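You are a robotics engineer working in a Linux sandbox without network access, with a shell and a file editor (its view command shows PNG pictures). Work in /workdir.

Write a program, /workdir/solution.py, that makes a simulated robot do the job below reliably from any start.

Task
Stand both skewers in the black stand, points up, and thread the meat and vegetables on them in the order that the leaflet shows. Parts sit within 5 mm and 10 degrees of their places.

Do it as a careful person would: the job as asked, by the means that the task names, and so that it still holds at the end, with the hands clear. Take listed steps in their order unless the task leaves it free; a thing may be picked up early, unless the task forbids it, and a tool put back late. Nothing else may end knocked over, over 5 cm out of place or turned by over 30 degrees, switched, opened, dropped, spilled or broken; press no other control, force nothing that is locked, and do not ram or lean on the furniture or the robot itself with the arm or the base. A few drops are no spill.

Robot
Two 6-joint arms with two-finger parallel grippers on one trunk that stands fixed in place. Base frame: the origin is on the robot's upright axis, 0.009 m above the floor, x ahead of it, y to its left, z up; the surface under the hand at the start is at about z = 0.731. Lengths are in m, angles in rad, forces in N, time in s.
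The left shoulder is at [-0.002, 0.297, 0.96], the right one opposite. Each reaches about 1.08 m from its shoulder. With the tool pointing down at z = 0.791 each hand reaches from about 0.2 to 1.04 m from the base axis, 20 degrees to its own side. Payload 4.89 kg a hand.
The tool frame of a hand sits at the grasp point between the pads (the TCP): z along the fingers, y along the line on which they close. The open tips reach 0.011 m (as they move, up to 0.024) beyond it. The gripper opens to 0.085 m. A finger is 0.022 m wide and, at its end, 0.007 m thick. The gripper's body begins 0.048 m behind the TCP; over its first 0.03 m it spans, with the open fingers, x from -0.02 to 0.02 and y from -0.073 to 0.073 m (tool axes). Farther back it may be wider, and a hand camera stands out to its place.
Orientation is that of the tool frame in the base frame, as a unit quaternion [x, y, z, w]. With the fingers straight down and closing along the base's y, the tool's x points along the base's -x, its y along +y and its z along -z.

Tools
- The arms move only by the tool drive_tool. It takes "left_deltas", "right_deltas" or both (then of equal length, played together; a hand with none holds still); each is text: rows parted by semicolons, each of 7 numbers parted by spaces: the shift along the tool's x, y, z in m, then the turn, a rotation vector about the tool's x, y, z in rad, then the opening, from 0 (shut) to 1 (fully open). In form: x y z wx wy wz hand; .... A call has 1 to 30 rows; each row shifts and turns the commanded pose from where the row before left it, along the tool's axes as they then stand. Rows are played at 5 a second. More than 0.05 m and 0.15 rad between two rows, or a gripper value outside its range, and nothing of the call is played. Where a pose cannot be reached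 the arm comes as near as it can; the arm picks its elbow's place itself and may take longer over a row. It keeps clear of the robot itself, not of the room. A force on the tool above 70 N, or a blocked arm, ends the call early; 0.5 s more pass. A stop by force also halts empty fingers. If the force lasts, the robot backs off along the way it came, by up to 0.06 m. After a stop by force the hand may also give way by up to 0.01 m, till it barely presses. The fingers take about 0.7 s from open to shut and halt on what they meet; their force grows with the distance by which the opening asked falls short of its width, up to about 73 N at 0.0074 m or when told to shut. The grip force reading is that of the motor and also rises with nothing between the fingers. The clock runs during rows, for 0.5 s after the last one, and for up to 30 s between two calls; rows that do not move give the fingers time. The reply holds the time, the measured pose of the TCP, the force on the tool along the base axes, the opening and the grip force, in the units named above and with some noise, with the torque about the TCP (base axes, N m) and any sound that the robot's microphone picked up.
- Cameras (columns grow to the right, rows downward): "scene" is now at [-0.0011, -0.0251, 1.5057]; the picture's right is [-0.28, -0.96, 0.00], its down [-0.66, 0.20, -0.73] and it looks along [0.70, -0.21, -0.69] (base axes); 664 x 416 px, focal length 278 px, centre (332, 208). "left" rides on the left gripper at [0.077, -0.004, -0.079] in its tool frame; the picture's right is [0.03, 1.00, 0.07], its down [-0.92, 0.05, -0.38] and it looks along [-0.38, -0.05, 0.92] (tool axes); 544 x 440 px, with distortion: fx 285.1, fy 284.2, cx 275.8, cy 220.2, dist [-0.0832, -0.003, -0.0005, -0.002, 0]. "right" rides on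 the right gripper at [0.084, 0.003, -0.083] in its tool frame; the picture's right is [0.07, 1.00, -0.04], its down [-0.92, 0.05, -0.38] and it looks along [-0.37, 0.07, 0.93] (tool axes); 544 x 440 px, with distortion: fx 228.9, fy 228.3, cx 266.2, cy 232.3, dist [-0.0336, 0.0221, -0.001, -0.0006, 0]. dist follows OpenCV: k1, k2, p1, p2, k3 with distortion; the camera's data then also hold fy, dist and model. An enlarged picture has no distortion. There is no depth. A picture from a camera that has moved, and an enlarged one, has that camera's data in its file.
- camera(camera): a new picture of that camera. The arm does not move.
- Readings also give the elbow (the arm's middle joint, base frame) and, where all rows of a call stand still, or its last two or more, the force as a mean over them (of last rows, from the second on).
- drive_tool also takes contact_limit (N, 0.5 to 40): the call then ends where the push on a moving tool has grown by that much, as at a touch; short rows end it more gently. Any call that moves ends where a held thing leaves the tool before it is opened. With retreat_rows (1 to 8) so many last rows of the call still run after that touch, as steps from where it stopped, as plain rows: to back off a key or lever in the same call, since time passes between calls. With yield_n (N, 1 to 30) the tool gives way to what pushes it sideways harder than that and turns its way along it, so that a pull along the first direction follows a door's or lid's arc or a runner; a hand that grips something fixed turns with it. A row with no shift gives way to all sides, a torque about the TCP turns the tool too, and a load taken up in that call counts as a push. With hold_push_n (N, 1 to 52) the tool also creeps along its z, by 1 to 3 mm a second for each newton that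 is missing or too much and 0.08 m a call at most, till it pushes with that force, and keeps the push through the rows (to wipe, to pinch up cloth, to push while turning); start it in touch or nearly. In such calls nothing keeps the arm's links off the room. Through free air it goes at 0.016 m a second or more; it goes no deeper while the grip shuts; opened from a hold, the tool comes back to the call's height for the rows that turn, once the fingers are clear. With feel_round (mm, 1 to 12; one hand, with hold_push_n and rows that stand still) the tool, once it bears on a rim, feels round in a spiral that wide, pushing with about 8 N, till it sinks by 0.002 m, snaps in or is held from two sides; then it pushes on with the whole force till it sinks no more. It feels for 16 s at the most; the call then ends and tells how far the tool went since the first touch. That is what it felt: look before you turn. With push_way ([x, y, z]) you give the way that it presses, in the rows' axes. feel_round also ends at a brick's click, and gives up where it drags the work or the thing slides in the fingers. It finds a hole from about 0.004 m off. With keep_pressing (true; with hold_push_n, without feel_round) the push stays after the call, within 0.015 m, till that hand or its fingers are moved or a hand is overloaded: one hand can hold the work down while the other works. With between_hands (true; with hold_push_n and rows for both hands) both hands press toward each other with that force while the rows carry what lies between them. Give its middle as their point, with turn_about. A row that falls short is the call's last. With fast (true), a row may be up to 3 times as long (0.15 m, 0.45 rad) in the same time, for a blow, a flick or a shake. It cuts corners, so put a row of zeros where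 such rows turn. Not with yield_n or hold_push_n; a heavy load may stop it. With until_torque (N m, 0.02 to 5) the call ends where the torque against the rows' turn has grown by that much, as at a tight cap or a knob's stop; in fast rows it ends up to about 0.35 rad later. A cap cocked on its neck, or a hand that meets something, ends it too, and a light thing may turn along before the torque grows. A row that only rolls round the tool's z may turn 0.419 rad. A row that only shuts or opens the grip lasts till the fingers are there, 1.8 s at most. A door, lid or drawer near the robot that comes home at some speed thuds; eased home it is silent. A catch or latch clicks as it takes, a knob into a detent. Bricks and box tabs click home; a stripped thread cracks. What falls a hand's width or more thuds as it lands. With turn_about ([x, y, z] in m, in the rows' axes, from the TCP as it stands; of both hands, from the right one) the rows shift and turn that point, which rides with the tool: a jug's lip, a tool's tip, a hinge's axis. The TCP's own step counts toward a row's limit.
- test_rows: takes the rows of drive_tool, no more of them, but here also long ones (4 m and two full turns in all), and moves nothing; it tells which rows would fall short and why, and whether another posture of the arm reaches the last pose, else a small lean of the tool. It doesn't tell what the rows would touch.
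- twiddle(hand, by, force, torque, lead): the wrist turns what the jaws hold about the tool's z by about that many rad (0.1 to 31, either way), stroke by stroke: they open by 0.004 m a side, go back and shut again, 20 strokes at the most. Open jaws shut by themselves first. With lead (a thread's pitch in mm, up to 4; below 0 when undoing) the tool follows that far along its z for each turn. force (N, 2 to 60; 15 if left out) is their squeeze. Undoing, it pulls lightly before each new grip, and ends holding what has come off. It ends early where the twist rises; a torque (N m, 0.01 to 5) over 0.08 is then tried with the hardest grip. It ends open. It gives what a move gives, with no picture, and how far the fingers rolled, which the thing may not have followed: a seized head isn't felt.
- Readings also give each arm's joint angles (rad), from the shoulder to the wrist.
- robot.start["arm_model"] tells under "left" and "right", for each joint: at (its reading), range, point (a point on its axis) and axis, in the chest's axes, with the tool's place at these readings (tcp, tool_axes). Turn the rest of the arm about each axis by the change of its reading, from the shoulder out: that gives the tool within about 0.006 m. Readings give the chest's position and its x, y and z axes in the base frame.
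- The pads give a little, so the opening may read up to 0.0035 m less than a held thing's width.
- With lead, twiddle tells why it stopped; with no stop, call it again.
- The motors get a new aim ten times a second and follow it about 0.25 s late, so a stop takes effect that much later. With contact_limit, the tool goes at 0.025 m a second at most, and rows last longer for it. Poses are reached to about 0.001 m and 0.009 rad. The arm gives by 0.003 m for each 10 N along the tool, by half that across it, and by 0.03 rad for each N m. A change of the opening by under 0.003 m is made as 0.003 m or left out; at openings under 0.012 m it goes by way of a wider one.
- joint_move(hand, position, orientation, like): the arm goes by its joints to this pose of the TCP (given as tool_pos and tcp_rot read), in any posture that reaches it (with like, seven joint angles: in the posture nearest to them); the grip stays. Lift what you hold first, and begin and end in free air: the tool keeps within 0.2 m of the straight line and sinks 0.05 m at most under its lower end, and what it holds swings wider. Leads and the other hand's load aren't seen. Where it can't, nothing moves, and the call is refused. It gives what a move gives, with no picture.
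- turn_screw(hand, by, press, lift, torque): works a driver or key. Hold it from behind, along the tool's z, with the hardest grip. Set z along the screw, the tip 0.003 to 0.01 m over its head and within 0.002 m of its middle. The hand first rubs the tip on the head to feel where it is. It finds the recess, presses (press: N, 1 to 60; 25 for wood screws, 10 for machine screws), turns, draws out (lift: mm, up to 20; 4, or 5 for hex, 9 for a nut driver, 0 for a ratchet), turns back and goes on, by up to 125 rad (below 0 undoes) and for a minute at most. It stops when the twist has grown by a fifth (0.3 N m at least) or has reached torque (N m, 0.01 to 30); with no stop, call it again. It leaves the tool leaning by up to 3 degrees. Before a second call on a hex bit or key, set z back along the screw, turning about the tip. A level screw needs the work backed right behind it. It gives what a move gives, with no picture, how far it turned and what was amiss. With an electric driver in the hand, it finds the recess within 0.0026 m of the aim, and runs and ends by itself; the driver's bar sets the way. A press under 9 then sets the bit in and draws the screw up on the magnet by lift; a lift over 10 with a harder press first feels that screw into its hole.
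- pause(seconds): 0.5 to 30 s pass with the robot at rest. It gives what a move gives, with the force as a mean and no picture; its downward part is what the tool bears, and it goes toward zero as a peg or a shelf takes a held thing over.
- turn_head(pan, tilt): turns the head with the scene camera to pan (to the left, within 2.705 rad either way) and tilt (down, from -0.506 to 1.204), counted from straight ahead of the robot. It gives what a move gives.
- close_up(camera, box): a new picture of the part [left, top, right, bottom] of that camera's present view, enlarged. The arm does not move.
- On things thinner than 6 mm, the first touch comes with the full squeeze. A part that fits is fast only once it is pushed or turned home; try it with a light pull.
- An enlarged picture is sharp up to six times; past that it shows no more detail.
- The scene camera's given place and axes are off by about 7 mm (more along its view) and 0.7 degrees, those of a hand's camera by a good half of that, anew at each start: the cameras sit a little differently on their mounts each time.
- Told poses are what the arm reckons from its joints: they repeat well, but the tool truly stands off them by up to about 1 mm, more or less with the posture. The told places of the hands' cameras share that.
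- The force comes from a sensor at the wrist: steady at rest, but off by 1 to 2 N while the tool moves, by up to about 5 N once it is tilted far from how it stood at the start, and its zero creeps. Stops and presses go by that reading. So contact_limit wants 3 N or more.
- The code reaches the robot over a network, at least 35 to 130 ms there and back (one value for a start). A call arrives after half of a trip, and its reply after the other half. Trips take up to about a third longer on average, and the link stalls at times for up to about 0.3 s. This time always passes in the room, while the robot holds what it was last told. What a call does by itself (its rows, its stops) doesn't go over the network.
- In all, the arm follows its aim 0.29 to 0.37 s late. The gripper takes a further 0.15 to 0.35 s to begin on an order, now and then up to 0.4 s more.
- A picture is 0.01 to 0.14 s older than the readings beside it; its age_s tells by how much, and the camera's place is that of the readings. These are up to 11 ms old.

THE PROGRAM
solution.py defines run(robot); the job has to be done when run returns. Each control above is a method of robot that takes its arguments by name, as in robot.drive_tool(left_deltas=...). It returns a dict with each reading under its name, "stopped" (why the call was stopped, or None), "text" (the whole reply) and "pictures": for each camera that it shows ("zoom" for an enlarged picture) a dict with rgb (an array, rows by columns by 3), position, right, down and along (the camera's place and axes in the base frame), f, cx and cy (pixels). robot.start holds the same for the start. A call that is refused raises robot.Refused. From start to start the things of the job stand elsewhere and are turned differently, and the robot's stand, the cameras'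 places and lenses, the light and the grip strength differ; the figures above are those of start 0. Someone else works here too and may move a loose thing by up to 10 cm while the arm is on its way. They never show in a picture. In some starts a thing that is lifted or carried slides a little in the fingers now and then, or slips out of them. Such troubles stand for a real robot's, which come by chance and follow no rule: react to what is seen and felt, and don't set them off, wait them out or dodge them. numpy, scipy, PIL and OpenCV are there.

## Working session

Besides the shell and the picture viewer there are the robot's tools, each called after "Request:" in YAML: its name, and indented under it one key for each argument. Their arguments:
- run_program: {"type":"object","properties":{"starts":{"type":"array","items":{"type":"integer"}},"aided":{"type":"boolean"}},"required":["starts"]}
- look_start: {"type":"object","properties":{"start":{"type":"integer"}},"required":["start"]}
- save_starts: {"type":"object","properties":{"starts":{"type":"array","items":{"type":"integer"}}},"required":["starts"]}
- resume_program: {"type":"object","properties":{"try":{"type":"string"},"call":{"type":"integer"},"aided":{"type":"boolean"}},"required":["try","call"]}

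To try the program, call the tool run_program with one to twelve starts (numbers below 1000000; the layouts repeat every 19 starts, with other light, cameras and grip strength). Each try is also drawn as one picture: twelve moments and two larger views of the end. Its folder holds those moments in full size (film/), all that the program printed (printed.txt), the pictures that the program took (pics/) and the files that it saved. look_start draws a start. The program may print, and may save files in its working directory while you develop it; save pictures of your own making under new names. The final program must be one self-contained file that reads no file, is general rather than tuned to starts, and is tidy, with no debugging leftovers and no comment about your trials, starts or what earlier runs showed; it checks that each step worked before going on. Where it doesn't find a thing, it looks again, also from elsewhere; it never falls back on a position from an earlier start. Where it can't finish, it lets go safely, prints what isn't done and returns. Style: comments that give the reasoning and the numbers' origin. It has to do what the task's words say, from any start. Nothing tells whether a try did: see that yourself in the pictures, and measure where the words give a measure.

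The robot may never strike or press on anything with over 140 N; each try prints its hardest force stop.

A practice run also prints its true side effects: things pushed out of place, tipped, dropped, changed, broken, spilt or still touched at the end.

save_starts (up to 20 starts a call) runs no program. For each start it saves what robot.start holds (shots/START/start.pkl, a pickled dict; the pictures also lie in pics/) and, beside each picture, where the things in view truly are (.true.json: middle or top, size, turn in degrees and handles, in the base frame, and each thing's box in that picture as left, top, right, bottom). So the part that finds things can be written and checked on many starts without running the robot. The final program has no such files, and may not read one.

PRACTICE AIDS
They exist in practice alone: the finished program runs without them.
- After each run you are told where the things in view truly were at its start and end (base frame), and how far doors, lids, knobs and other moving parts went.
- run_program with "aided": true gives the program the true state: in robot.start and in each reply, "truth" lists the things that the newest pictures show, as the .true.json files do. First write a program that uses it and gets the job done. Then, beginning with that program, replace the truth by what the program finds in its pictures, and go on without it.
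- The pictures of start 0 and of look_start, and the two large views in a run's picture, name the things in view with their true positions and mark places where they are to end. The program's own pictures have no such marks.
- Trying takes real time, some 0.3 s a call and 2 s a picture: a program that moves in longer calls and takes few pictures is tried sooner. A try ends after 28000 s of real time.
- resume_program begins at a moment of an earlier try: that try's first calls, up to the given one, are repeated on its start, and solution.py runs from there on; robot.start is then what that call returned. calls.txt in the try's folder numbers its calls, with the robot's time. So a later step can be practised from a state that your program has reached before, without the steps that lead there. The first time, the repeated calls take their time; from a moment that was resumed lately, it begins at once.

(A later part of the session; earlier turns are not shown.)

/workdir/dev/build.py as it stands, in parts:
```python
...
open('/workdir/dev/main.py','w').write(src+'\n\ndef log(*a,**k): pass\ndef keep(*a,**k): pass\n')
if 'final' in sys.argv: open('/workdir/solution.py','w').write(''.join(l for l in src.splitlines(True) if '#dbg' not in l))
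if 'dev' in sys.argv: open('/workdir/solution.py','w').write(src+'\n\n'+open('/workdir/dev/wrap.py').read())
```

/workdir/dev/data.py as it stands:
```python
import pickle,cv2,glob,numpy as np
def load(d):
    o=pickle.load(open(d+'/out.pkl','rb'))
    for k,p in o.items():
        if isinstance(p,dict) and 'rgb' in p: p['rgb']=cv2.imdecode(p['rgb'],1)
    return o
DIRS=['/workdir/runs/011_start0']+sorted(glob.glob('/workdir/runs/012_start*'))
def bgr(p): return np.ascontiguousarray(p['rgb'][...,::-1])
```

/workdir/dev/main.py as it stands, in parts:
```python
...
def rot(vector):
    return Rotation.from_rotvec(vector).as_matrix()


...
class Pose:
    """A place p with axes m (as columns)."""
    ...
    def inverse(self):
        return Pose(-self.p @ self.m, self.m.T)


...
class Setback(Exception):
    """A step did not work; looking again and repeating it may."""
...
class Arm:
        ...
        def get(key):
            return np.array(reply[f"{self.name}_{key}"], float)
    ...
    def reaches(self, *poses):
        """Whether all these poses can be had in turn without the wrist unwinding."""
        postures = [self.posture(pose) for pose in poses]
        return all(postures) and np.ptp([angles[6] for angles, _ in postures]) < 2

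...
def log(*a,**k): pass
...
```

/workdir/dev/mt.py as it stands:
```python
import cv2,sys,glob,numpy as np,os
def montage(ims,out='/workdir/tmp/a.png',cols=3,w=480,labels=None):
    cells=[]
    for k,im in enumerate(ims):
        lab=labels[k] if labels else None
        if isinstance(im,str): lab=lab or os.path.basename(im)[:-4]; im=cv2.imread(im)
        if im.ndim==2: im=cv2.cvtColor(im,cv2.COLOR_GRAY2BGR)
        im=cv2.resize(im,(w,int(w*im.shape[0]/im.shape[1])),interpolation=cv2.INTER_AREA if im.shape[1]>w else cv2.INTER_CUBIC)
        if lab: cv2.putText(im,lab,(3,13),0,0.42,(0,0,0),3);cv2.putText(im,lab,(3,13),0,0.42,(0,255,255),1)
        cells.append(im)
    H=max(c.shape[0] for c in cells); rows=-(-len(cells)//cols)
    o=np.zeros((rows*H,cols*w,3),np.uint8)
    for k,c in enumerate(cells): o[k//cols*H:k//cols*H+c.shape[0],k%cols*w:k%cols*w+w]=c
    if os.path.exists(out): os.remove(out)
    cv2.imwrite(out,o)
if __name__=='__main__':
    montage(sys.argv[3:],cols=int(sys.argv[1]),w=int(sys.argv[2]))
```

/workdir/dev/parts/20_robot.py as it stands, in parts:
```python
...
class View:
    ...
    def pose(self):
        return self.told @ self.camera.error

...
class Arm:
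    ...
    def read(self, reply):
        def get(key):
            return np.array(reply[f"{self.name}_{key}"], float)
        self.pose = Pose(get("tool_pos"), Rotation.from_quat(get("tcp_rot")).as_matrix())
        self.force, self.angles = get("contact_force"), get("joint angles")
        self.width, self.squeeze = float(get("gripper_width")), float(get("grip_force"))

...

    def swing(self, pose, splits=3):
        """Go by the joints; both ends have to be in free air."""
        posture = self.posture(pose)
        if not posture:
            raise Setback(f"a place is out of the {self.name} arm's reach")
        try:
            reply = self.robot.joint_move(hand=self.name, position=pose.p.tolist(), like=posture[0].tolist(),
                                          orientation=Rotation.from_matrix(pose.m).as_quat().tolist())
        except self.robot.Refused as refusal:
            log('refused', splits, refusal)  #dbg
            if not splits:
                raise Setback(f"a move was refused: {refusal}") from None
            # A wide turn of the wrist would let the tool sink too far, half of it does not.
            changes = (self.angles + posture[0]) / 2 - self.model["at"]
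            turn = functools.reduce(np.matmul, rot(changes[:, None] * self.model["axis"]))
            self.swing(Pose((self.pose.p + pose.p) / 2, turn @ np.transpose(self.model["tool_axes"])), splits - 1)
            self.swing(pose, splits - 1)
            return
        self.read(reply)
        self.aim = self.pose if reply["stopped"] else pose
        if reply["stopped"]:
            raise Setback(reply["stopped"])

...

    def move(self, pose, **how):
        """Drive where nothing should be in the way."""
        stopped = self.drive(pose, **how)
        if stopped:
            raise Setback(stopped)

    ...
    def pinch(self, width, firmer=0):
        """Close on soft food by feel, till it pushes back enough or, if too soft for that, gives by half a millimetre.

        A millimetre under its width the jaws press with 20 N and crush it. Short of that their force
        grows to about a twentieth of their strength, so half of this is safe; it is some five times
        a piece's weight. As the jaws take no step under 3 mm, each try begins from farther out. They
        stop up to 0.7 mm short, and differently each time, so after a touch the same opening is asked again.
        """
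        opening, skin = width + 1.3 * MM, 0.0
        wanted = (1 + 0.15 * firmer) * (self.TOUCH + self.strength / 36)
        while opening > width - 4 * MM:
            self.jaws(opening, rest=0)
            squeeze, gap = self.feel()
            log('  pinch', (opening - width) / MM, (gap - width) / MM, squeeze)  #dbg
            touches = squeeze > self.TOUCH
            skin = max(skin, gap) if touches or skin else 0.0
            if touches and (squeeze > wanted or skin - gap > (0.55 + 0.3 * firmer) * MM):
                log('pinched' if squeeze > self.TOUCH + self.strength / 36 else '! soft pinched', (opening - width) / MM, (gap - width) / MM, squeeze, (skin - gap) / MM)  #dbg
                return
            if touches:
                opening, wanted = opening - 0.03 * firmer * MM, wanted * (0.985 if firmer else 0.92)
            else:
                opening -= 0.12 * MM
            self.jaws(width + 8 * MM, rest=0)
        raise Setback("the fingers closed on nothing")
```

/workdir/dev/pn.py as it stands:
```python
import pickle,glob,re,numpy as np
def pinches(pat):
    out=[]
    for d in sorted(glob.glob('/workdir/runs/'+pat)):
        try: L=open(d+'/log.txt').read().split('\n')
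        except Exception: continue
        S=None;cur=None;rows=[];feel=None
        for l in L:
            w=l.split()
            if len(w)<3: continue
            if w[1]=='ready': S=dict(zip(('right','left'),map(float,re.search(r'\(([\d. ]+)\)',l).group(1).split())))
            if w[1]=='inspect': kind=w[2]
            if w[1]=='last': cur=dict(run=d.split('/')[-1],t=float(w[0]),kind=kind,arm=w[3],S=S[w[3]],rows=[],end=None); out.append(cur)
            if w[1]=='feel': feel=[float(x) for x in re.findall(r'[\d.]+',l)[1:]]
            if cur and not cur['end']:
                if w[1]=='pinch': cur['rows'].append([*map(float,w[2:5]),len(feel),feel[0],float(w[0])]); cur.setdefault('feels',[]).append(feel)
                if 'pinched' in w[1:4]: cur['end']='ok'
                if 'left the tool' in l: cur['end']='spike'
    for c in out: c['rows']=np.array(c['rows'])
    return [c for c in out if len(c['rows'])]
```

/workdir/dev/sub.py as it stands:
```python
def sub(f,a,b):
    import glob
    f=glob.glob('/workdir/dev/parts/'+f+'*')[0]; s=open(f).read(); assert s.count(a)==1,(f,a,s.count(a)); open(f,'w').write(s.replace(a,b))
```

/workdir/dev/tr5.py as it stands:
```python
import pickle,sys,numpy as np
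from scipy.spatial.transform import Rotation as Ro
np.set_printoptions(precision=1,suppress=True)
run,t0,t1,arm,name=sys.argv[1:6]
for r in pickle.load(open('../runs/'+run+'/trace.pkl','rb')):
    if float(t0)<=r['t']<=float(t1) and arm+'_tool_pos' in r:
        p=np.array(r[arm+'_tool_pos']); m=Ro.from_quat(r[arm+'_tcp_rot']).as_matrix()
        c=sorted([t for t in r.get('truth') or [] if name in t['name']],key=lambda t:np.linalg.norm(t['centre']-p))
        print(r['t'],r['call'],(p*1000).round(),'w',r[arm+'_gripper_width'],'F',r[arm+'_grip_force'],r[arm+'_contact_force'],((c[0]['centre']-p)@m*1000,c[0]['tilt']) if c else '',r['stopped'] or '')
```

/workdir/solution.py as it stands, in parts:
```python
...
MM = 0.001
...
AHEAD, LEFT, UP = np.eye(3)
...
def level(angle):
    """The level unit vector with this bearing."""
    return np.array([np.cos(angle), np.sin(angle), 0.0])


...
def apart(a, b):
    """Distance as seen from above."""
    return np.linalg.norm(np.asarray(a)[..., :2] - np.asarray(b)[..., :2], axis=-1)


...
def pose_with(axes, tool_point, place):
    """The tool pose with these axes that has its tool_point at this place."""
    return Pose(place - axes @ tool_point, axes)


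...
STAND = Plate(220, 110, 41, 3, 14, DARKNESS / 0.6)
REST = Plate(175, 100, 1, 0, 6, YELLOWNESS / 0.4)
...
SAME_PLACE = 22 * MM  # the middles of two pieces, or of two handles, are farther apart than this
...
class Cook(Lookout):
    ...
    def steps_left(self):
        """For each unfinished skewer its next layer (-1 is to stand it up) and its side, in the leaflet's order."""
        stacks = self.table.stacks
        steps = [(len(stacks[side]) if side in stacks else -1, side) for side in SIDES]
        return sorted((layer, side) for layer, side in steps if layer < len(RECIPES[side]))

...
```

```bash
cd /workdir/dev; python - <<'E'
from pn import *
np.set_printoptions(precision=2,suppress=True,linewidth=200)
P=pinches('039*')
print(len(P))
for c in P:
    r=c['rows']
    if r[-1,2]<0.4+c['S']/36:
        i=np.flatnonzero(r[:,2]>=0.4)
        print(c['run'][9:],c['kind'][:4],c['S'],len(r),'|'.join('%.2f %.1f %.1f'%(a,b,f) for a,b,f,n,*_ in r[max(i[0]-1,0):]))
E
```

```text
120
106 toma 21.7 15 0.70 1.0 0.1|0.58 0.2 0.4|0.58 0.2 0.1|0.46 0.2 0.1|0.34 0.2 0.1|0.22 0.2 0.1|0.10 0.7 0.1|-0.02 0.7 0.1|-0.14 0.7 0.1|-0.26 -0.3 0.7
106 toma 16.2 13 0.34 0.8 0.3|0.22 0.8 0.4|0.22 0.8 0.1|0.10 0.8 0.1|-0.02 -0.2 0.5
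203 toma 53.7 16 0.22 0.4 0.3|0.10 0.4 0.4|0.10 0.4 0.1|-0.02 0.4 0.1|-0.14 0.4 0.1|-0.26 0.4 0.0|-0.38 -0.6 1.0
203 toma 53.7 21 0.22 0.6 0.1|0.10 -0.1 0.7|0.10 -0.1 0.8|0.10 0.4 0.6|0.10 0.4 0.5|0.10 0.4 0.4|-0.02 0.4 0.4|-0.02 0.4 0.5|-0.02 0.4 0.3|-0.14 0.6 0.4|-0.14 0.6 0.4|-0.26 -0.1 1.1
203 toma 53.7 15 0.70 1.1 0.1|0.58 0.4 0.4|0.58 0.4 0.2|0.46 0.4 0.2|0.34 0.5 0.4|0.34 0.6 0.5|0.34 0.6 0.4|0.22 0.6 0.2|0.10 0.6 0.1|-0.02 -0.1 0.8
302 koft 58.5 18 0.82 1.4 0.1|0.70 0.7 0.7|0.70 0.7 0.7|0.70 0.7 0.5|0.70 0.7 0.7|0.70 0.7 0.5|0.70 0.7 0.4|0.70 0.7 0.5|0.70 0.7 0.2|0.58 0.7 0.3|0.46 0.7 0.4|0.34 0.7 0.1|0.22 1.1 0.1|0.10 0.3 2.0
302 toma 58.5 15 0.46 0.4 0.1|0.34 0.4 0.6|0.34 0.4 0.3|0.22 0.4 0.3|0.10 0.4 0.1|-0.02 0.4 0.2|-0.14 0.4 0.3|-0.26 -0.6 0.5
302 toma 58.5 15 0.46 0.4 0.4|0.34 0.4 0.6|0.34 0.4 0.3|0.22 0.4 0.4|0.10 0.8 0.1|-0.02 0.8 0.4|-0.02 0.8 0.3|-0.14 -0.2 0.5
303 lamb 13.8 26 -0.74 -0.4 0.1|-0.86 -0.9 0.4|-0.98 -0.9 0.6|-0.98 -0.4 0.4|-1.10 -0.4 0.4|-1.22 -0.9 0.5|-1.22 -0.9 0.3|-1.34 -0.9 0.4|-1.46 -1.2 0.7
303 lamb 13.8 13 0.34 0.3 0.3|0.22 0.7 0.7|0.22 0.7 0.1|0.10 0.7 0.5|0.10 0.3 0.7
311 aube 74.6 26 -0.38 0.1 0.3|-0.50 -0.3 1.8|-0.50 -0.3 1.7|-0.50 -0.3 1.3|-0.50 -0.3 1.2|-0.50 0.1 0.3|-0.62 0.1 0.7|-0.62 0.1 0.6|-0.62 0.1 0.5|-0.62 0.1 0.6|-0.62 0.1 0.3|-0.74 -0.7 2.4
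311 lamb 74.6 25 -0.50 0.2 0.3|-0.62 -0.6 1.3|-0.62 -0.6 0.8|-0.62 -0.6 0.4|-0.74 -0.6 0.5|-0.74 -0.6 0.4|-0.86 -0.6 0.4|-0.86 -0.6 0.1|-0.98 -0.6 0.1|-1.10 -1.0 2.1
311 aube 74.6 15 0.34 0.5 0.2|0.22 0.5 0.4|0.22 0.8 0.1|0.10 0.5 0.1|-0.02 0.5 0.1|-0.14 0.5 0.0|-0.26 -0.3 1.5
311 lamb 75.6 23 -0.14 0.6 0.1|-0.26 -0.6 1.0|-0.26 -0.6 0.8|-0.26 -0.6 0.5|-0.26 -0.6 0.6|-0.26 -0.6 0.5|-0.26 -0.6 0.3|-0.38 -0.6 0.4|-0.38 -0.4 0.4|-0.50 0.2 0.2|-0.62 -0.6 0.5
318 lamb 62.8 11 1.18 1.5 0.1|1.06 0.8 0.8|1.06 1.2 0.8|1.06 1.2 0.2|0.94 1.2 0.4|0.82 1.2 0.1|0.70 1.2 0.1|0.58 1.2 0.0|0.46 1.2 0.0|0.34 0.1 1.4
318 pepp 62.8 17 0.58 1.2 0.1|0.46 0.2 0.9|0.46 0.2 0.7|0.46 0.5 0.5|0.46 0.5 0.1|0.34 0.5 0.4|0.34 0.5 0.3|0.22 0.5 0.3|0.10 0.5 0.2|-0.02 0.5 0.3|-0.14 0.0 1.8
318 lamb 62.8 23 -0.14 0.3 0.0|-0.26 -0.4 0.8|-0.26 -0.4 0.9|-0.26 -0.1 0.8|-0.26 -0.1 0.8|-0.26 -0.1 0.7|-0.26 -0.1 0.5|-0.26 -0.1 0.4|-0.26 -0.1 0.2|-0.38 -0.1 0.0|-0.50 -0.4 1.5
318 toma 62.8 17 0.46 1.0 0.1|0.34 0.3 0.5|0.34 0.3 0.6|0.34 0.3 0.6|0.34 0.3 0.3|0.22 0.3 0.4|0.10 0.3 0.0|-0.02 0.3 0.1|-0.14 0.3 0.0|-0.26 -0.4 1.3
318 toma 57.7 16 0.58 0.3 0.1|0.46 0.3 0.5|0.46 0.3 0.5|0.46 0.5 0.2|0.34 0.6 0.3|0.22 0.6 0.3|0.10 0.6 0.2|-0.02 0.6 0.1|-0.14 0.6 0.0|-0.26 -0.1 1.2
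401 onio 68.7 21 0.10 0.6 0.2|-0.02 -0.3 0.6|-0.02 -0.3 0.5|-0.02 -0.3 0.4|-0.14 -0.3 0.5|-0.14 -0.3 0.3|-0.26 -0.3 0.4|-0.38 -0.2 0.4|-0.50 0.0 0.1|-0.62 0.0 0.4|-0.74 -0.6 1.5
401 aube 68.7 28 0.10 -0.2 0.3|-0.02 -0.2 0.7|-0.02 -0.2 0.3|-0.14 -0.2 0.1|-0.26 -0.2 0.0|-0.38 -0.2 0.4|-0.50 -0.2 0.1|-0.62 -0.2 0.3|-0.74 -0.2 0.2|-0.86 -0.7 1.0|-0.86 -0.7 1.2|-0.86 -0.7 0.7|-0.86 -0.7 0.8|-0.86 -0.6 0.4|-0.86 -0.2 0.5|-0.86 -0.2 0.6|-0.86 -0.2 0.7|-0.86 -1.0 1.2
401 koft 75.5 17 0.82 1.4 0.2|0.70 0.5 1.2|0.70 0.5 0.9|0.70 0.5 0.7|0.70 0.5 0.5|0.70 0.5 0.5|0.70 0.5 0.4|0.70 1.1 0.4|0.70 1.1 0.3|0.58 1.1 0.3|0.46 1.1 0.3|0.34 1.1 0.1|0.22 0.5 2.2
401 pepp 68.7 20 0.34 1.0 0.1|0.22 0.4 1.5|0.22 0.4 0.7|0.22 0.4 1.0|0.22 0.4 0.9|0.22 0.4 0.8|0.22 0.4 0.4|0.22 1.0 0.6|0.22 1.0 0.4|0.22 1.0 0.4|0.22 1.0 0.4|0.10 0.4 1.9
401 aube 68.7 28 -0.62 -0.2 0.1|-0.74 -1.0 1.3|-0.74 -1.0 1.0|-0.74 -0.7 1.0|-0.74 -0.7 0.8|-0.74 -0.7 1.0|-0.74 -0.6 0.8|-0.74 -0.2 0.9|-0.74 -0.2 0.6|-0.74 -0.2 0.8|-0.74 -0.2 0.1|-0.86 -1.0 1.3
401 toma 68.7 20 0.46 1.0 0.1|0.34 0.4 0.7|0.34 0.4 1.0|0.34 0.4 0.8|0.34 0.4 0.6|0.34 0.7 0.6|0.34 0.7 0.4|0.34 0.7 0.4|0.22 0.7 0.3|0.10 0.7 0.3|-0.02 0.7 0.4|-0.02 0.7 0.1|-0.14 0.4 1.7
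402 lamb 54.5 20 -0.02 0.3 0.1|-0.14 -0.0 1.4|-0.14 -0.0 0.8|-0.14 0.3 0.9|-0.14 0.3 0.6|-0.14 0.3 0.7|-0.14 0.3 0.7|-0.14 0.3 0.1|-0.26 -0.6 1.3
404 pepp 68.0 21 0.34 0.9 0.1|0.22 0.1 1.3|0.22 0.1 1.1|0.22 0.5 0.8|0.22 0.5 0.5|0.22 0.5 0.9|0.22 0.5 0.6|0.22 0.5 0.5|0.22 0.5 0.6|0.22 0.5 0.3|0.10 0.5 0.4|0.10 0.9 0.3|-0.02 0.1 1.6
404 koft 68.0 26 -0.50 -0.1 0.1|-0.62 -0.4 1.9|-0.62 -0.4 1.4|-0.62 -0.1 0.7|-0.62 -0.1 0.7|-0.62 -0.1 0.7|-0.62 -0.1 0.4|-0.62 -0.1 0.5|-0.62 -0.1 0.6|-0.62 -0.1 0.4|-0.62 -0.4 1.9
404 toma 68.0 20 0.10 0.6 0.1|-0.02 -0.2 0.9|-0.02 0.2 0.6|-0.02 0.2 0.7|-0.02 0.2 0.7|-0.02 0.2 0.7|-0.02 0.2 0.1|-0.14 0.2 0.2|-0.26 0.2 0.1|-0.38 -0.2 1.7
404 toma 68.0 23 0.58 0.2 0.2|0.46 0.2 0.4|0.46 0.4 0.4|0.34 0.6 0.3|0.22 0.6 0.4|0.22 0.6 0.1|0.10 0.6 0.1|-0.02 0.6 0.1|-0.14 0.2 1.4|-0.14 0.2 1.3|-0.14 0.2 0.7|-0.14 0.2 0.7|-0.14 0.2 0.7|-0.14 0.2 0.5|-0.14 0.2 0.4|-0.26 0.6 0.4|-0.38 -0.2 2.1
405 toma 17.7 14 0.34 0.6 0.1|0.22 0.3 0.9|0.22 0.6 0.3|0.10 0.6 0.1|-0.02 0.6 0.1|-0.14 -0.2 0.7
406 lamb 48.0 23 -0.02 0.3 0.1|-0.14 -0.4 0.4|-0.14 -0.4 0.6|-0.14 -0.4 0.4|-0.14 -0.4 0.4|-0.26 -0.4 0.5|-0.26 -0.4 0.1|-0.38 -0.4 0.1|-0.50 -0.1 0.0|-0.62 -0.1 0.1|-0.74 -0.1 0.0|-0.86 -0.4 1.7
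406 koft 44.1 7 1.30 1.6 0.6|1.30 1.6 0.8|1.30 1.6 0.3|1.18 1.6 0.1|1.06 1.6 0.1|0.94 1.6 0.1|0.82 1.2 1.6
```

```bash
cd /workdir/dev; python tr5.py 039_start402 1435 1450 left kofte | cut -c1-220; python - <<'E'
import pickle,numpy as np
for r in pickle.load(open('../runs/039_start402/trace.pkl','rb')):
    if 1435<=r['t']<=1465: print(r['t'],r['call'],[(np.round(t['centre'],3),t['tilt']) for t in r.get('truth') or [] if 'kofte' in t['name']])
E
python tr3.py '03[3-9]*' | tail -40
```

```text
1435.4 pause [977. 139. 759.] w 0.0412 F 3.2 [-1.5, 0.7, 1.5] (array([-3.7,  0.4, 15.5]), 0) 
1437.8 drive_tool [977. 139. 799.] w 0.0412 F 2.7 [-1.6, 0.5, 0.4] (array([-3.5,  0.5, 15.2]), 0) 
1441.5 drive_tool [ 977.  139. 1073.] w 0.0412 F 2.5 [-1.0, 0.6, 0.3] (array([-3. ,  0.4, 15. ]), 0) 
1443.1 joint_move [ 640. -166. 1074.] w 0.0403 F 0.0 [-0.7, -0.3, 0.5] (array([-237.5,   62. ,  207.1]), 78) 
1444.0 drive_tool [ 641. -167. 1074.] w 0.0403 F 0.1 [-1.1, 0.1, 0.4] (array([ -33.4, -101.8,  314.4]), 0) 
1446.4 joint_move [ 805. -262. 1074.] w 0.0403 F 0.0 [-1.1, -0.5, 0.3] (array([-144.5,  -18.9,  185.9]), 0) 
1449.1 drive_tool [ 840. -282. 1013.] w 0.0403 F 0.0 [-1.1, -0.3, 0.5] (array([-122.3,   -0.7,  118.1]), 0) 
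1435.4 pause [(array([ 0.845, -0.29 ,  0.843]), 0), (array([0.985, 0.135, 0.746]), 0)]
1435.4 close_up [(array([ 0.845, -0.29 ,  0.843]), 0), (array([0.985, 0.135, 0.746]), 0)]
1437.8 drive_tool [(array([ 0.845, -0.29 ,  0.843]), 0), (array([0.985, 0.135, 0.786]), 0)]
1437.8 close_up [(array([ 0.845, -0.29 ,  0.843]), 0), (array([0.985, 0.135, 0.786]), 0)]
1441.5 drive_tool [(array([ 0.845, -0.29 ,  0.843]), 0), (array([0.985, 0.135, 1.061]), 0)]
1443.1 joint_move [(array([ 0.845, -0.29 ,  0.843]), 0), (array([ 0.588, -0.203,  0.759]), 78)]
1444.0 drive_tool [(array([ 0.845, -0.29 ,  0.843]), 0), (array([ 0.177, -0.317,  0.072]), 14)]
1444.0 close_up [(array([ 0.845, -0.29 ,  0.843]), 0), (array([ 0.138, -0.341,  0.016]), 137)]
1444.0 close_up [(array([ 0.845, -0.29 ,  0.843]), 0), (array([ 0.073, -0.389,  0.015]), 13)]
1446.4 joint_move [(array([ 0.845, -0.29 ,  0.843]), 0), (array([ 0.06 , -0.398,  0.006]), 0)]
1449.1 drive_tool [(array([ 0.845, -0.29 ,  0.843]), 0), (array([ 0.06 , -0.398,  0.006]), 0)]
1449.1 close_up [(array([ 0.845, -0.29 ,  0.843]), 0), (array([ 0.06 , -0.398,  0.006]), 0)]
1450.9 drive_tool [(array([ 0.845, -0.29 ,  0.843]), 0), (array([ 0.06 , -0.398,  0.006]), 0)]
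1452.0 pause [(array([ 0.845, -0.29 ,  0.843]), 0), (array([ 0.06 , -0.398,  0.006]), 0)]
1453.2 pause [(array([ 0.845, -0.29 ,  0.843]), 0), (array([ 0.06 , -0.398,  0.006]), 0)]
1453.2 close_up [(array([ 0.845, -0.29 ,  0.843]), 0), (array([ 0.06 , -0.398,  0.006]), 0)]
1453.2 close_up [(array([ 0.845, -0.29 ,  0.843]), 0), (array([ 0.06 , -0.398,  0.006]), 0)]
1455.7 drive_tool [(array([ 0.845, -0.29 ,  0.843]), 0), (array([ 0.06 , -0.398,  0.006]), 0)]
1457.6 drive_tool [(array([ 0.845, -0.29 ,  0.843]), 0), (array([ 0.06 , -0.398,  0.006]), 0)]
1462.6 joint_move [(array([ 0.845, -0.29 ,  0.843]), 0), (array([ 0.06 , -0.398,  0.006]), 0)]
1462.6 close_up [(array([ 0.845, -0.29 ,  0.843]), 0), (array([ 0.06 , -0.398,  0.006]), 0)]
1462.6 close_up [(array([ 0.845, -0.29 ,  0.843]), 0), (array([ 0.06 , -0.398,  0.006]), 0)]
1462.6 close_up [(array([ 0.845, -0.29 ,  0.843]), 0), (array([ 0.06 , -0.398,  0.006]), 0)]
1462.6 close_up [(array([ 0.845, -0.29 ,  0.843]), 0), (array([ 0.06 , -0.398,  0.006]), 0)]
1462.6 close_up [(array([ 0.845, -0.29 ,  0.843]), 0), (array([ 0.06 , -0.398,  0.006]), 0)]
106: tom t1848 0.933 0/1/3/3/3/84; 
201: 
300: 
301: 
302: 
303: ste t128 22.7 1/1/4/4; lam t691 1.25 1/1/1/0/1/1/1/1/1/12/1; 
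304: 
305: 
307: ste t129 24.4 0/1/2/8/7/7; 
308: 
309: ste t134 67.4 0/151; ste t291 66.9 1/1/3/4/3/3; lam t1244 1.98 40; 
310: 
311: 
313: ste t176 24.9 1/6/5/5; 
106: kof t590 1.34 1/1/2/2/3/3/3/3/3/3/3; 
302: tom t2049 2 1/1/1/1/1/1/1/0/3/3/4; 
306: 
312: ste t183 52.2 1/1/1/4/4/4; 
313: 
314: 
315: 
316: 
317: 
318: 
320: 
328: 
106: ste t185 24.9 0/1/1/5/5/5/4; kof t718 1.24 1/1/3/2/3/3/3/3/3/3/3; 
203: 
302: 
303: 
311: 
318: 
401: 
402: kof t1435 2.94 0/1/308/317/222/157; 
403: 
404: 
405: 
406: 
```

View /workdir/runs/039_start402/film.png

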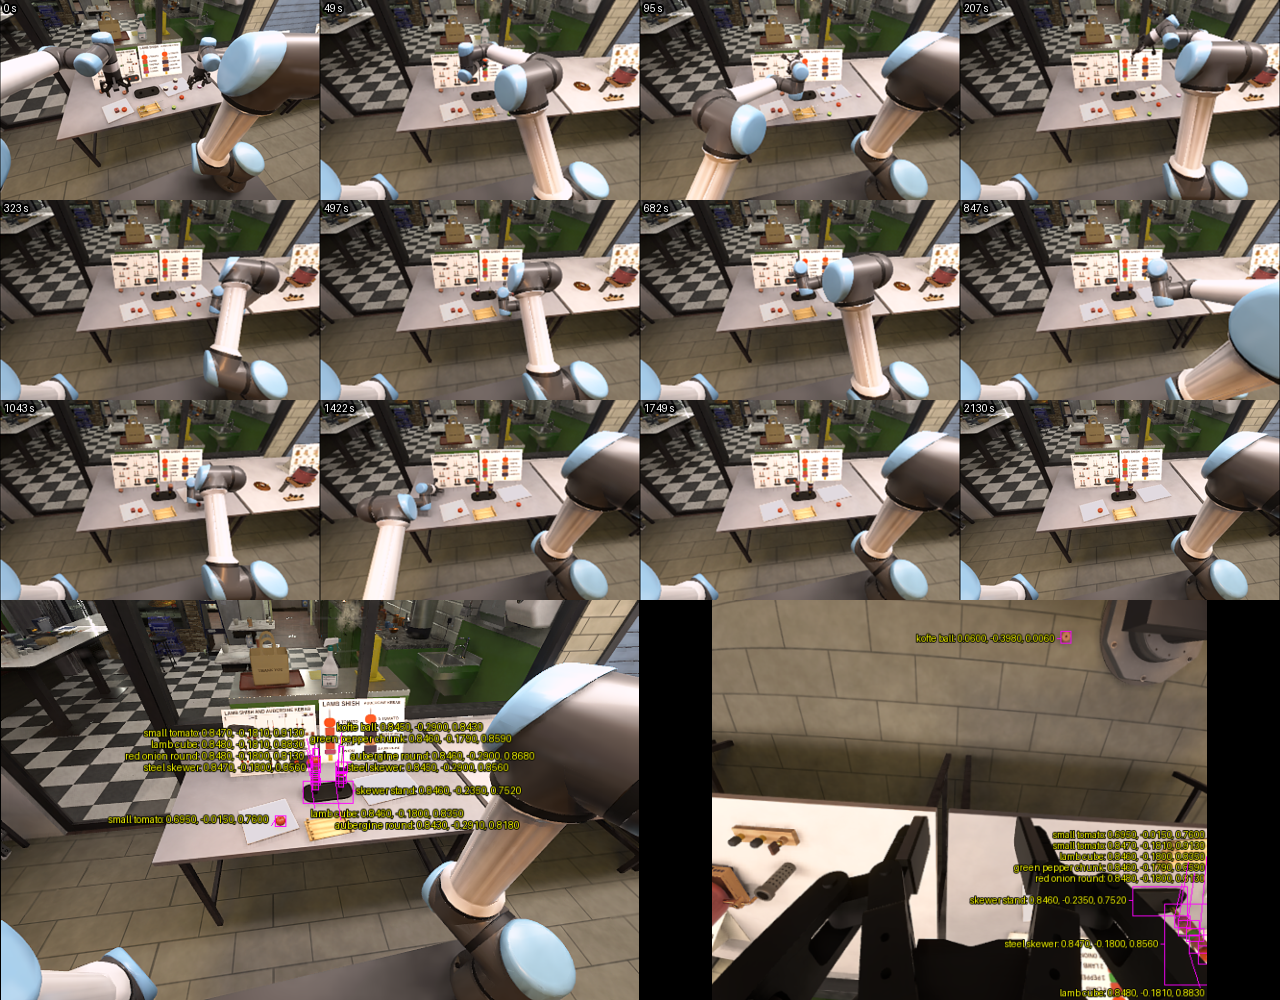

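```bash
cd /workdir/dev; cat > tr6.py <<'E'
import pickle,glob,numpy as np,sys
from off import *
from scipy.spatial.transform import Rotation as Ro
st=pickle.load(open(sorted(glob.glob('../shots/*/start.pkl'))[0],'rb'))
class Rb: start=st
A={n:Arm(Rb,n) for n in ('left','right')}
def loaded(pat):
    for d in sorted(glob.glob('../runs/'+pat)):
        T=[r for r in pickle.load(open(d+'/trace.pkl','rb')) if 'left_tool_pos' in r]
        L=[l.split() for l in open(d+'/log.txt')]
        t0=[float(w[0]) for w in L if 'pinched' in w[1:4] or w[1]=='shut']
        for t in t0:
            n=0
            for a,b in zip(T,T[1:]):
                if t<b['t']<t+25 and b['call']=='joint_move' and n<2:
                    h=b['args']['hand']; n+=1
                    P=[Pose(np.array(r[h+'_tool_pos']),Ro.from_quat(r[h+'_tcp_rot']).as_matrix()) for r in (a,b)]
                    yield d[-3:],b['t'],h,n,a[h+'_gripper_width']<.01,P,np.array(a[h+'_joint angles']),np.array(b[h+'_joint angles']),b['t']-a['t']
if __name__=='__main__':
    import collections
    C=collections.Counter(); D=[]
    for run,t,h,n,sk,P,q0,q1,dt in loaded('039*'):
        turn=Ro.from_matrix(P[0].m.T@P[1].m).as_rotvec()
        ok=A[h].reaches(*[Pose(P[0].p+(P[1].p-P[0].p)*s,P[0].m@rot(turn*s)) for s in np.linspace(0,1,12)])
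        C[sk,n,bool(abs(q0[6]-q1[6])>2),bool(ok)]+=1; D.append((np.linalg.norm(P[0].p-P[1].p),dt,abs(q0[6]-q1[6])))
    print(C); print(np.percentile(D,[10,50,90,100],axis=0)); print(A['left'].ranges)
E
python tr6.py
```

```text
Counter({(False, 2, False, True): 119, (False, 1, False, True): 118, (True, 1, True, False): 17, (True, 1, False, True): 7, (True, 2, False, True): 7, (False, 1, True, False): 2, (False, 2, True, False): 1})
[[0.16 1.5  0.  ]
 [0.19 2.   0.02]
 [0.38 2.9  1.28]
 [0.64 6.6  3.87]]
[[-2.97  2.97]
 [-1.66  1.95]
 [ 0.    0.  ]
 [ 0.03  2.86]
 [-1.15  4.76]
 [-2.97  2.97]
 [-3.05  3.05]]
```

```bash
cd /workdir/dev; python - <<'E'
from sub import sub
s=open('parts/20_robot.py').read()
a=s.index('    def swing(self'); b=s.index('    def move(self')
new='''    def on_the_way(self, pose, share):
        """The pose at this share of the straight line to another, turned as the joints would turn it."""
        posture = self.posture(pose)
        if not posture:
            raise Setback(f"a place is out of the {self.name} arm's reach")
        changes = self.angles + share * (posture[0] - self.angles) - self.model["at"]
        turn = functools.reduce(np.matmul, rot(changes[:, None] * self.model["axis"]))
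        return Pose(self.aim.p + share * (pose.p - self.aim.p), turn @ np.transpose(self.model["tool_axes"]))

    def swing(self, pose, splits=3):
        """Go by the joints; both ends have to be in free air."""
        halfway = self.on_the_way(pose, 0.5)
        try:
            reply = self.robot.joint_move(hand=self.name, position=pose.p.tolist(), like=self.posture(pose)[0].tolist(),
                                          orientation=Rotation.from_matrix(pose.m).as_quat().tolist())
        except self.robot.Refused as refusal:
            log('refused', splits, refusal)  #dbg
            if not splits:
                raise Setback(f"a move was refused: {refusal}") from None
            # A wide turn of the wrist would let the tool sink too far, half of it does not.
            self.swing(halfway, splits - 1)
            self.swing(pose, splits - 1)
            return
        self.read(reply)
        self.aim = self.pose if reply["stopped"] else pose
        if reply["stopped"]:
            raise Setback(reply["stopped"])

    def carry(self, pose):
        """As swing, but at 0.12 m a second where rows can do it, so that a load that slips is not flung away."""
        roll = self.posture(self.on_the_way(pose, 1))[0] - self.angles
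        count = int(max(np.linalg.norm(pose.p - self.aim.p) / 0.025, np.abs(roll).sum() / 0.12)) + 1
        path = [self.on_the_way(pose, i / count) for i in range(1, count)] + [pose]
        if not all(map(self.reaches, [self.aim] + path, path)):
            log('! carried by swing')  #dbg
            return self.swing(pose)
        stopped = self.follow(path)
        if stopped:
            raise Setback(stopped)

    def follow(self, path, **guards):
        """Go through these poses, one in each row; tells why it stopped early."""
        steps = [before.inverse() @ after for before, after in zip([self.aim] + path, path)]
        grip = np.clip(self.opening / self.FULLY_OPEN, 0, 1)
        rows = [" ".join(f"{v:.6f}" for v in (*step.p, *Rotation.from_matrix(step.m).as_rotvec(), grip))
                for step in steps]
        for first in range(0, len(rows), 30):
            reply = self.robot.drive_tool(**{f"{self.name}_deltas": ";".join(rows[first:first + 30])}, **guards)
            self.read(reply)
            if reply["stopped"] or "out of reach" in reply["text"]:
                self.aim = self.pose  # after a stop, rows count from where the tool stands
                return reply["stopped"] or f"a place is out of the {self.name} arm's reach"
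        self.aim = path[-1]
        return None

    def drive(self, pose, step=0.04, rest=0, **guards):
        """Go straight in rows of at most this step, then stand for some; tells why it stopped early."""
        shift = pose.p - self.aim.p
        turn = Rotation.from_matrix(self.aim.m.T @ pose.m).as_rotvec()
        count = int(np.ceil(max(np.linalg.norm(shift) / step, np.linalg.norm(turn) / 0.12, 1)))
        path = [Pose(self.aim.p + shift * i / count, self.aim.m @ rot(turn * i / count)) for i in range(1, count)]
        return self.follow(path + [pose] * (1 + rest), **guards)

'''
open('parts/20_robot.py','w').write(s[:a]+new+s[b:])
E
python build.py dev; cat > tr7.py <<'E'
from tr6 import *
import collections
C=collections.Counter()
for run,t,h,n,sk,P,q0,q1,dt in loaded('03[69]*'):
    a=A[h]; a.aim=P[0]; a.angles=q0
    try: q=a.posture(P[1])[0]
    except: print('unreach'); continue
    count=int(max(np.linalg.norm(P[1].p-P[0].p)/.025,np.abs(q-q0).sum()/.12))+1
    path=[a.on_the_way(P[1],i/count) for i in range(1,count)]+[P[1]]
    ok=[a.reaches(x,y) for x,y in zip([P[0]]+path,path)]
    mx=max(Ro.from_matrix(x.m.T@y.m).magnitude() for x,y in zip([P[0]]+path,path))
    C[sk,n,all(ok)]+=1
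    if not all(ok) or mx>.135 or count>60: print(run,t,sk,count,mx,''.join('.X'[not o] for o in ok),q0,q1)
print(C)
E
python tr7.py
```

```text
313 312.9 False 82 0.06827154772725161 .................................................................................. [-0.29  0.91  0.    0.64  1.51  0.72  1.53] [ 0.18  0.09  0.    2.09  3.02  1.78 -2.96]
Counter({(False, 1, True): 241, (False, 2, True): 241, (True, 1, True): 48, (True, 2, True): 16})
```

```bash
cd /workdir/dev; python - <<'E'
from sub import sub
sub('20','''    def on_the_way(self, pose, share):
        """The pose at this share of the straight line to another, turned as the joints would turn it."""
        posture = self.posture(pose)
        if not posture:
            raise Setback(f"a place is out of the {self.name} arm's reach")
        changes = self.angles + share * (posture[0] - self.angles) - self.model["at"]
''','''    def angles_at(self, pose):
        posture = self.posture(pose)
        if not posture:
            raise Setback(f"a place is out of the {self.name} arm's reach")
        return posture[0]

    def on_the_way(self, pose, share):
        """The pose at this share of the straight line to another, turned as the joints would turn it."""
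        changes = self.angles + share * (self.angles_at(pose) - self.angles) - self.model["at"]
''')
sub('20','''        halfway = self.on_the_way(pose, 0.5)
        try:
            reply = self.robot.joint_move(hand=self.name, position=pose.p.tolist(), like=self.posture(pose)[0].tolist(),''','''        try:
            reply = self.robot.joint_move(hand=self.name, position=pose.p.tolist(), like=self.angles_at(pose).tolist(),''')
sub('20','self.swing(halfway, splits - 1)','self.swing(self.on_the_way(pose, 0.5), splits - 1)')
sub('20','''        roll = self.posture(self.on_the_way(pose, 1))[0] - self.angles
        count = int(max(np.linalg.norm(pose.p - self.aim.p) / 0.025, np.abs(roll).sum() / 0.12)) + 1
''','''        turning = np.abs(self.angles_at(pose) - self.angles).sum()
        count = int(max(np.linalg.norm(pose.p - self.aim.p) / 0.025, turning / 0.12)) + 1
''')
sub('80','''        way.arm.swing(way.gate)
        way.arm.move(way.pose + 0.04''','''        way.arm.carry(way.gate)
        way.arm.move(way.pose + 0.04''')
sub('80','''        arm.swing(way.gate)
        arm.move(way.pose + UP * (18''','''        arm.carry(way.gate)
        arm.move(way.pose + UP * (18''')
sub('80','''        arm.swing(aside)
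        arm.move(aside)''','''        arm.carry(aside)
        arm.move(aside)''')
sub('80','''        arm.swing(way.gate)
        arm.move(pose_with(way.pose.m''','''        arm.carry(way.gate)
        arm.move(pose_with(way.pose.m''')
E
cat > faults.py <<'E'
# ======== fault injection
import zlib
_F = dict(rng=None, drop=None, seen=set())
P_DROP, P_MOVE = PD, PM
def _rng(robot):
    if _F['rng'] is None: _F['rng'] = np.random.default_rng(zlib.crc32(robot.start['pictures']['scene']['rgb'].tobytes()) + SEED)
    return _F['rng']
def _fault(robot, name, k):
    d = _F['drop']
    if d and name == 'drive_tool':
        key = next(x for x in k if x.endswith('deltas')); rows = [r.split() for r in k[key].split(';')]
        if d[0] < len(rows) - 4:
            for r in rows[max(d[0], 0):-1]: r[-1] = '%.6f' % (float(r[-1]) + 0.16)
            k[key] = ';'.join(' '.join(r) for r in rows + [['0'] * 6 + rows[-1][-1:]] * min(4, 30 - len(rows))); _F['drop'] = None
            log('! FAULT drop', d[1])
        else: d[0] -= len(rows)
def _patch(name, before=None, after=None):
    old = getattr(Cook, name)
    def new(self, *a):
        if before: a = before(self, *a) or a
        r = old(self, *a)
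        if after: after(self, r, *a)
        return r
    setattr(Cook, name, new)
def _once(self, tag, p):
    key = (tag, tuple(self.steps_left()))
    if key in _F['seen']: return False
    _F['seen'].add(key); return _rng(self.robot).random() < p
def _shift(self): r = _rng(self.robot); return level(r.uniform(0, 6.28)) * r.uniform(.01, .1)
def _arm_drop(self, r, *a):
    if _once(self, 'drop', P_DROP): n = int(_rng(self.robot).integers(0, 42)); _F['drop'] = [n, n]
def _move_stand(self, *a):
    if _once(self, 'stand', P_MOVE / 2):
        s = _shift(self); self.table.plates[STAND] += s; log('! FAULT stand', s / MM)
def _move_guess(self, guess):
    if _once(self, 'guess', P_MOVE / 2):
        s = _shift(self); guess.pose += s; log('! FAULT guess', s / MM)
def _move_piece(self, r, guess):
    if _once(self, 'piece', P_MOVE / 2):
        s = _shift(self); r.pose += s; log('! FAULT piece', s / MM)
        for p in self.table.pieces:
            if apart(p.pose.p, r.pose.p - s) < SAME_PLACE: p.pose += s
def _move_skewers(self, side):
    if _once(self, 'skewer', P_MOVE):
        s = _shift(self); t = self.table; t.skewers = [k + s for k in t.skewers]; log('! FAULT skewers', s / MM)
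        if REST in t.plates: t.plates[REST] += s
_patch('take_piece', after=_arm_drop); _patch('take_skewer', after=_arm_drop)
_patch('thread', _move_stand); _patch('insert', _move_stand); _patch('inspect', _move_guess, _move_piece); _patch('stand_skewer', _move_skewers)
_patch('survey', lambda self, *a: _F.update(drop=None))
E
cat >> build.py <<'E'
if 'faults' in sys.argv:
    pd,pm,seed=sys.argv[sys.argv.index('faults')+1:][:3]
    open('/workdir/solution.py','w').write(src+'\n\n'+open('/workdir/dev/wrap.py').read()+open('/workdir/dev/faults.py').read().replace('PD, PM',pd+', '+pm).replace('SEED',seed))
E
sed -i "s/log('pinched' if squeeze > self.TOUCH + self.strength \/ 36 else '! soft pinched'/log('pinched'/" parts/20_robot.py
python build.py faults 0.3 0.3 1; python -c "
import ast;ast.parse(open('../solution.py').read())"
```

```text
(no output)
```

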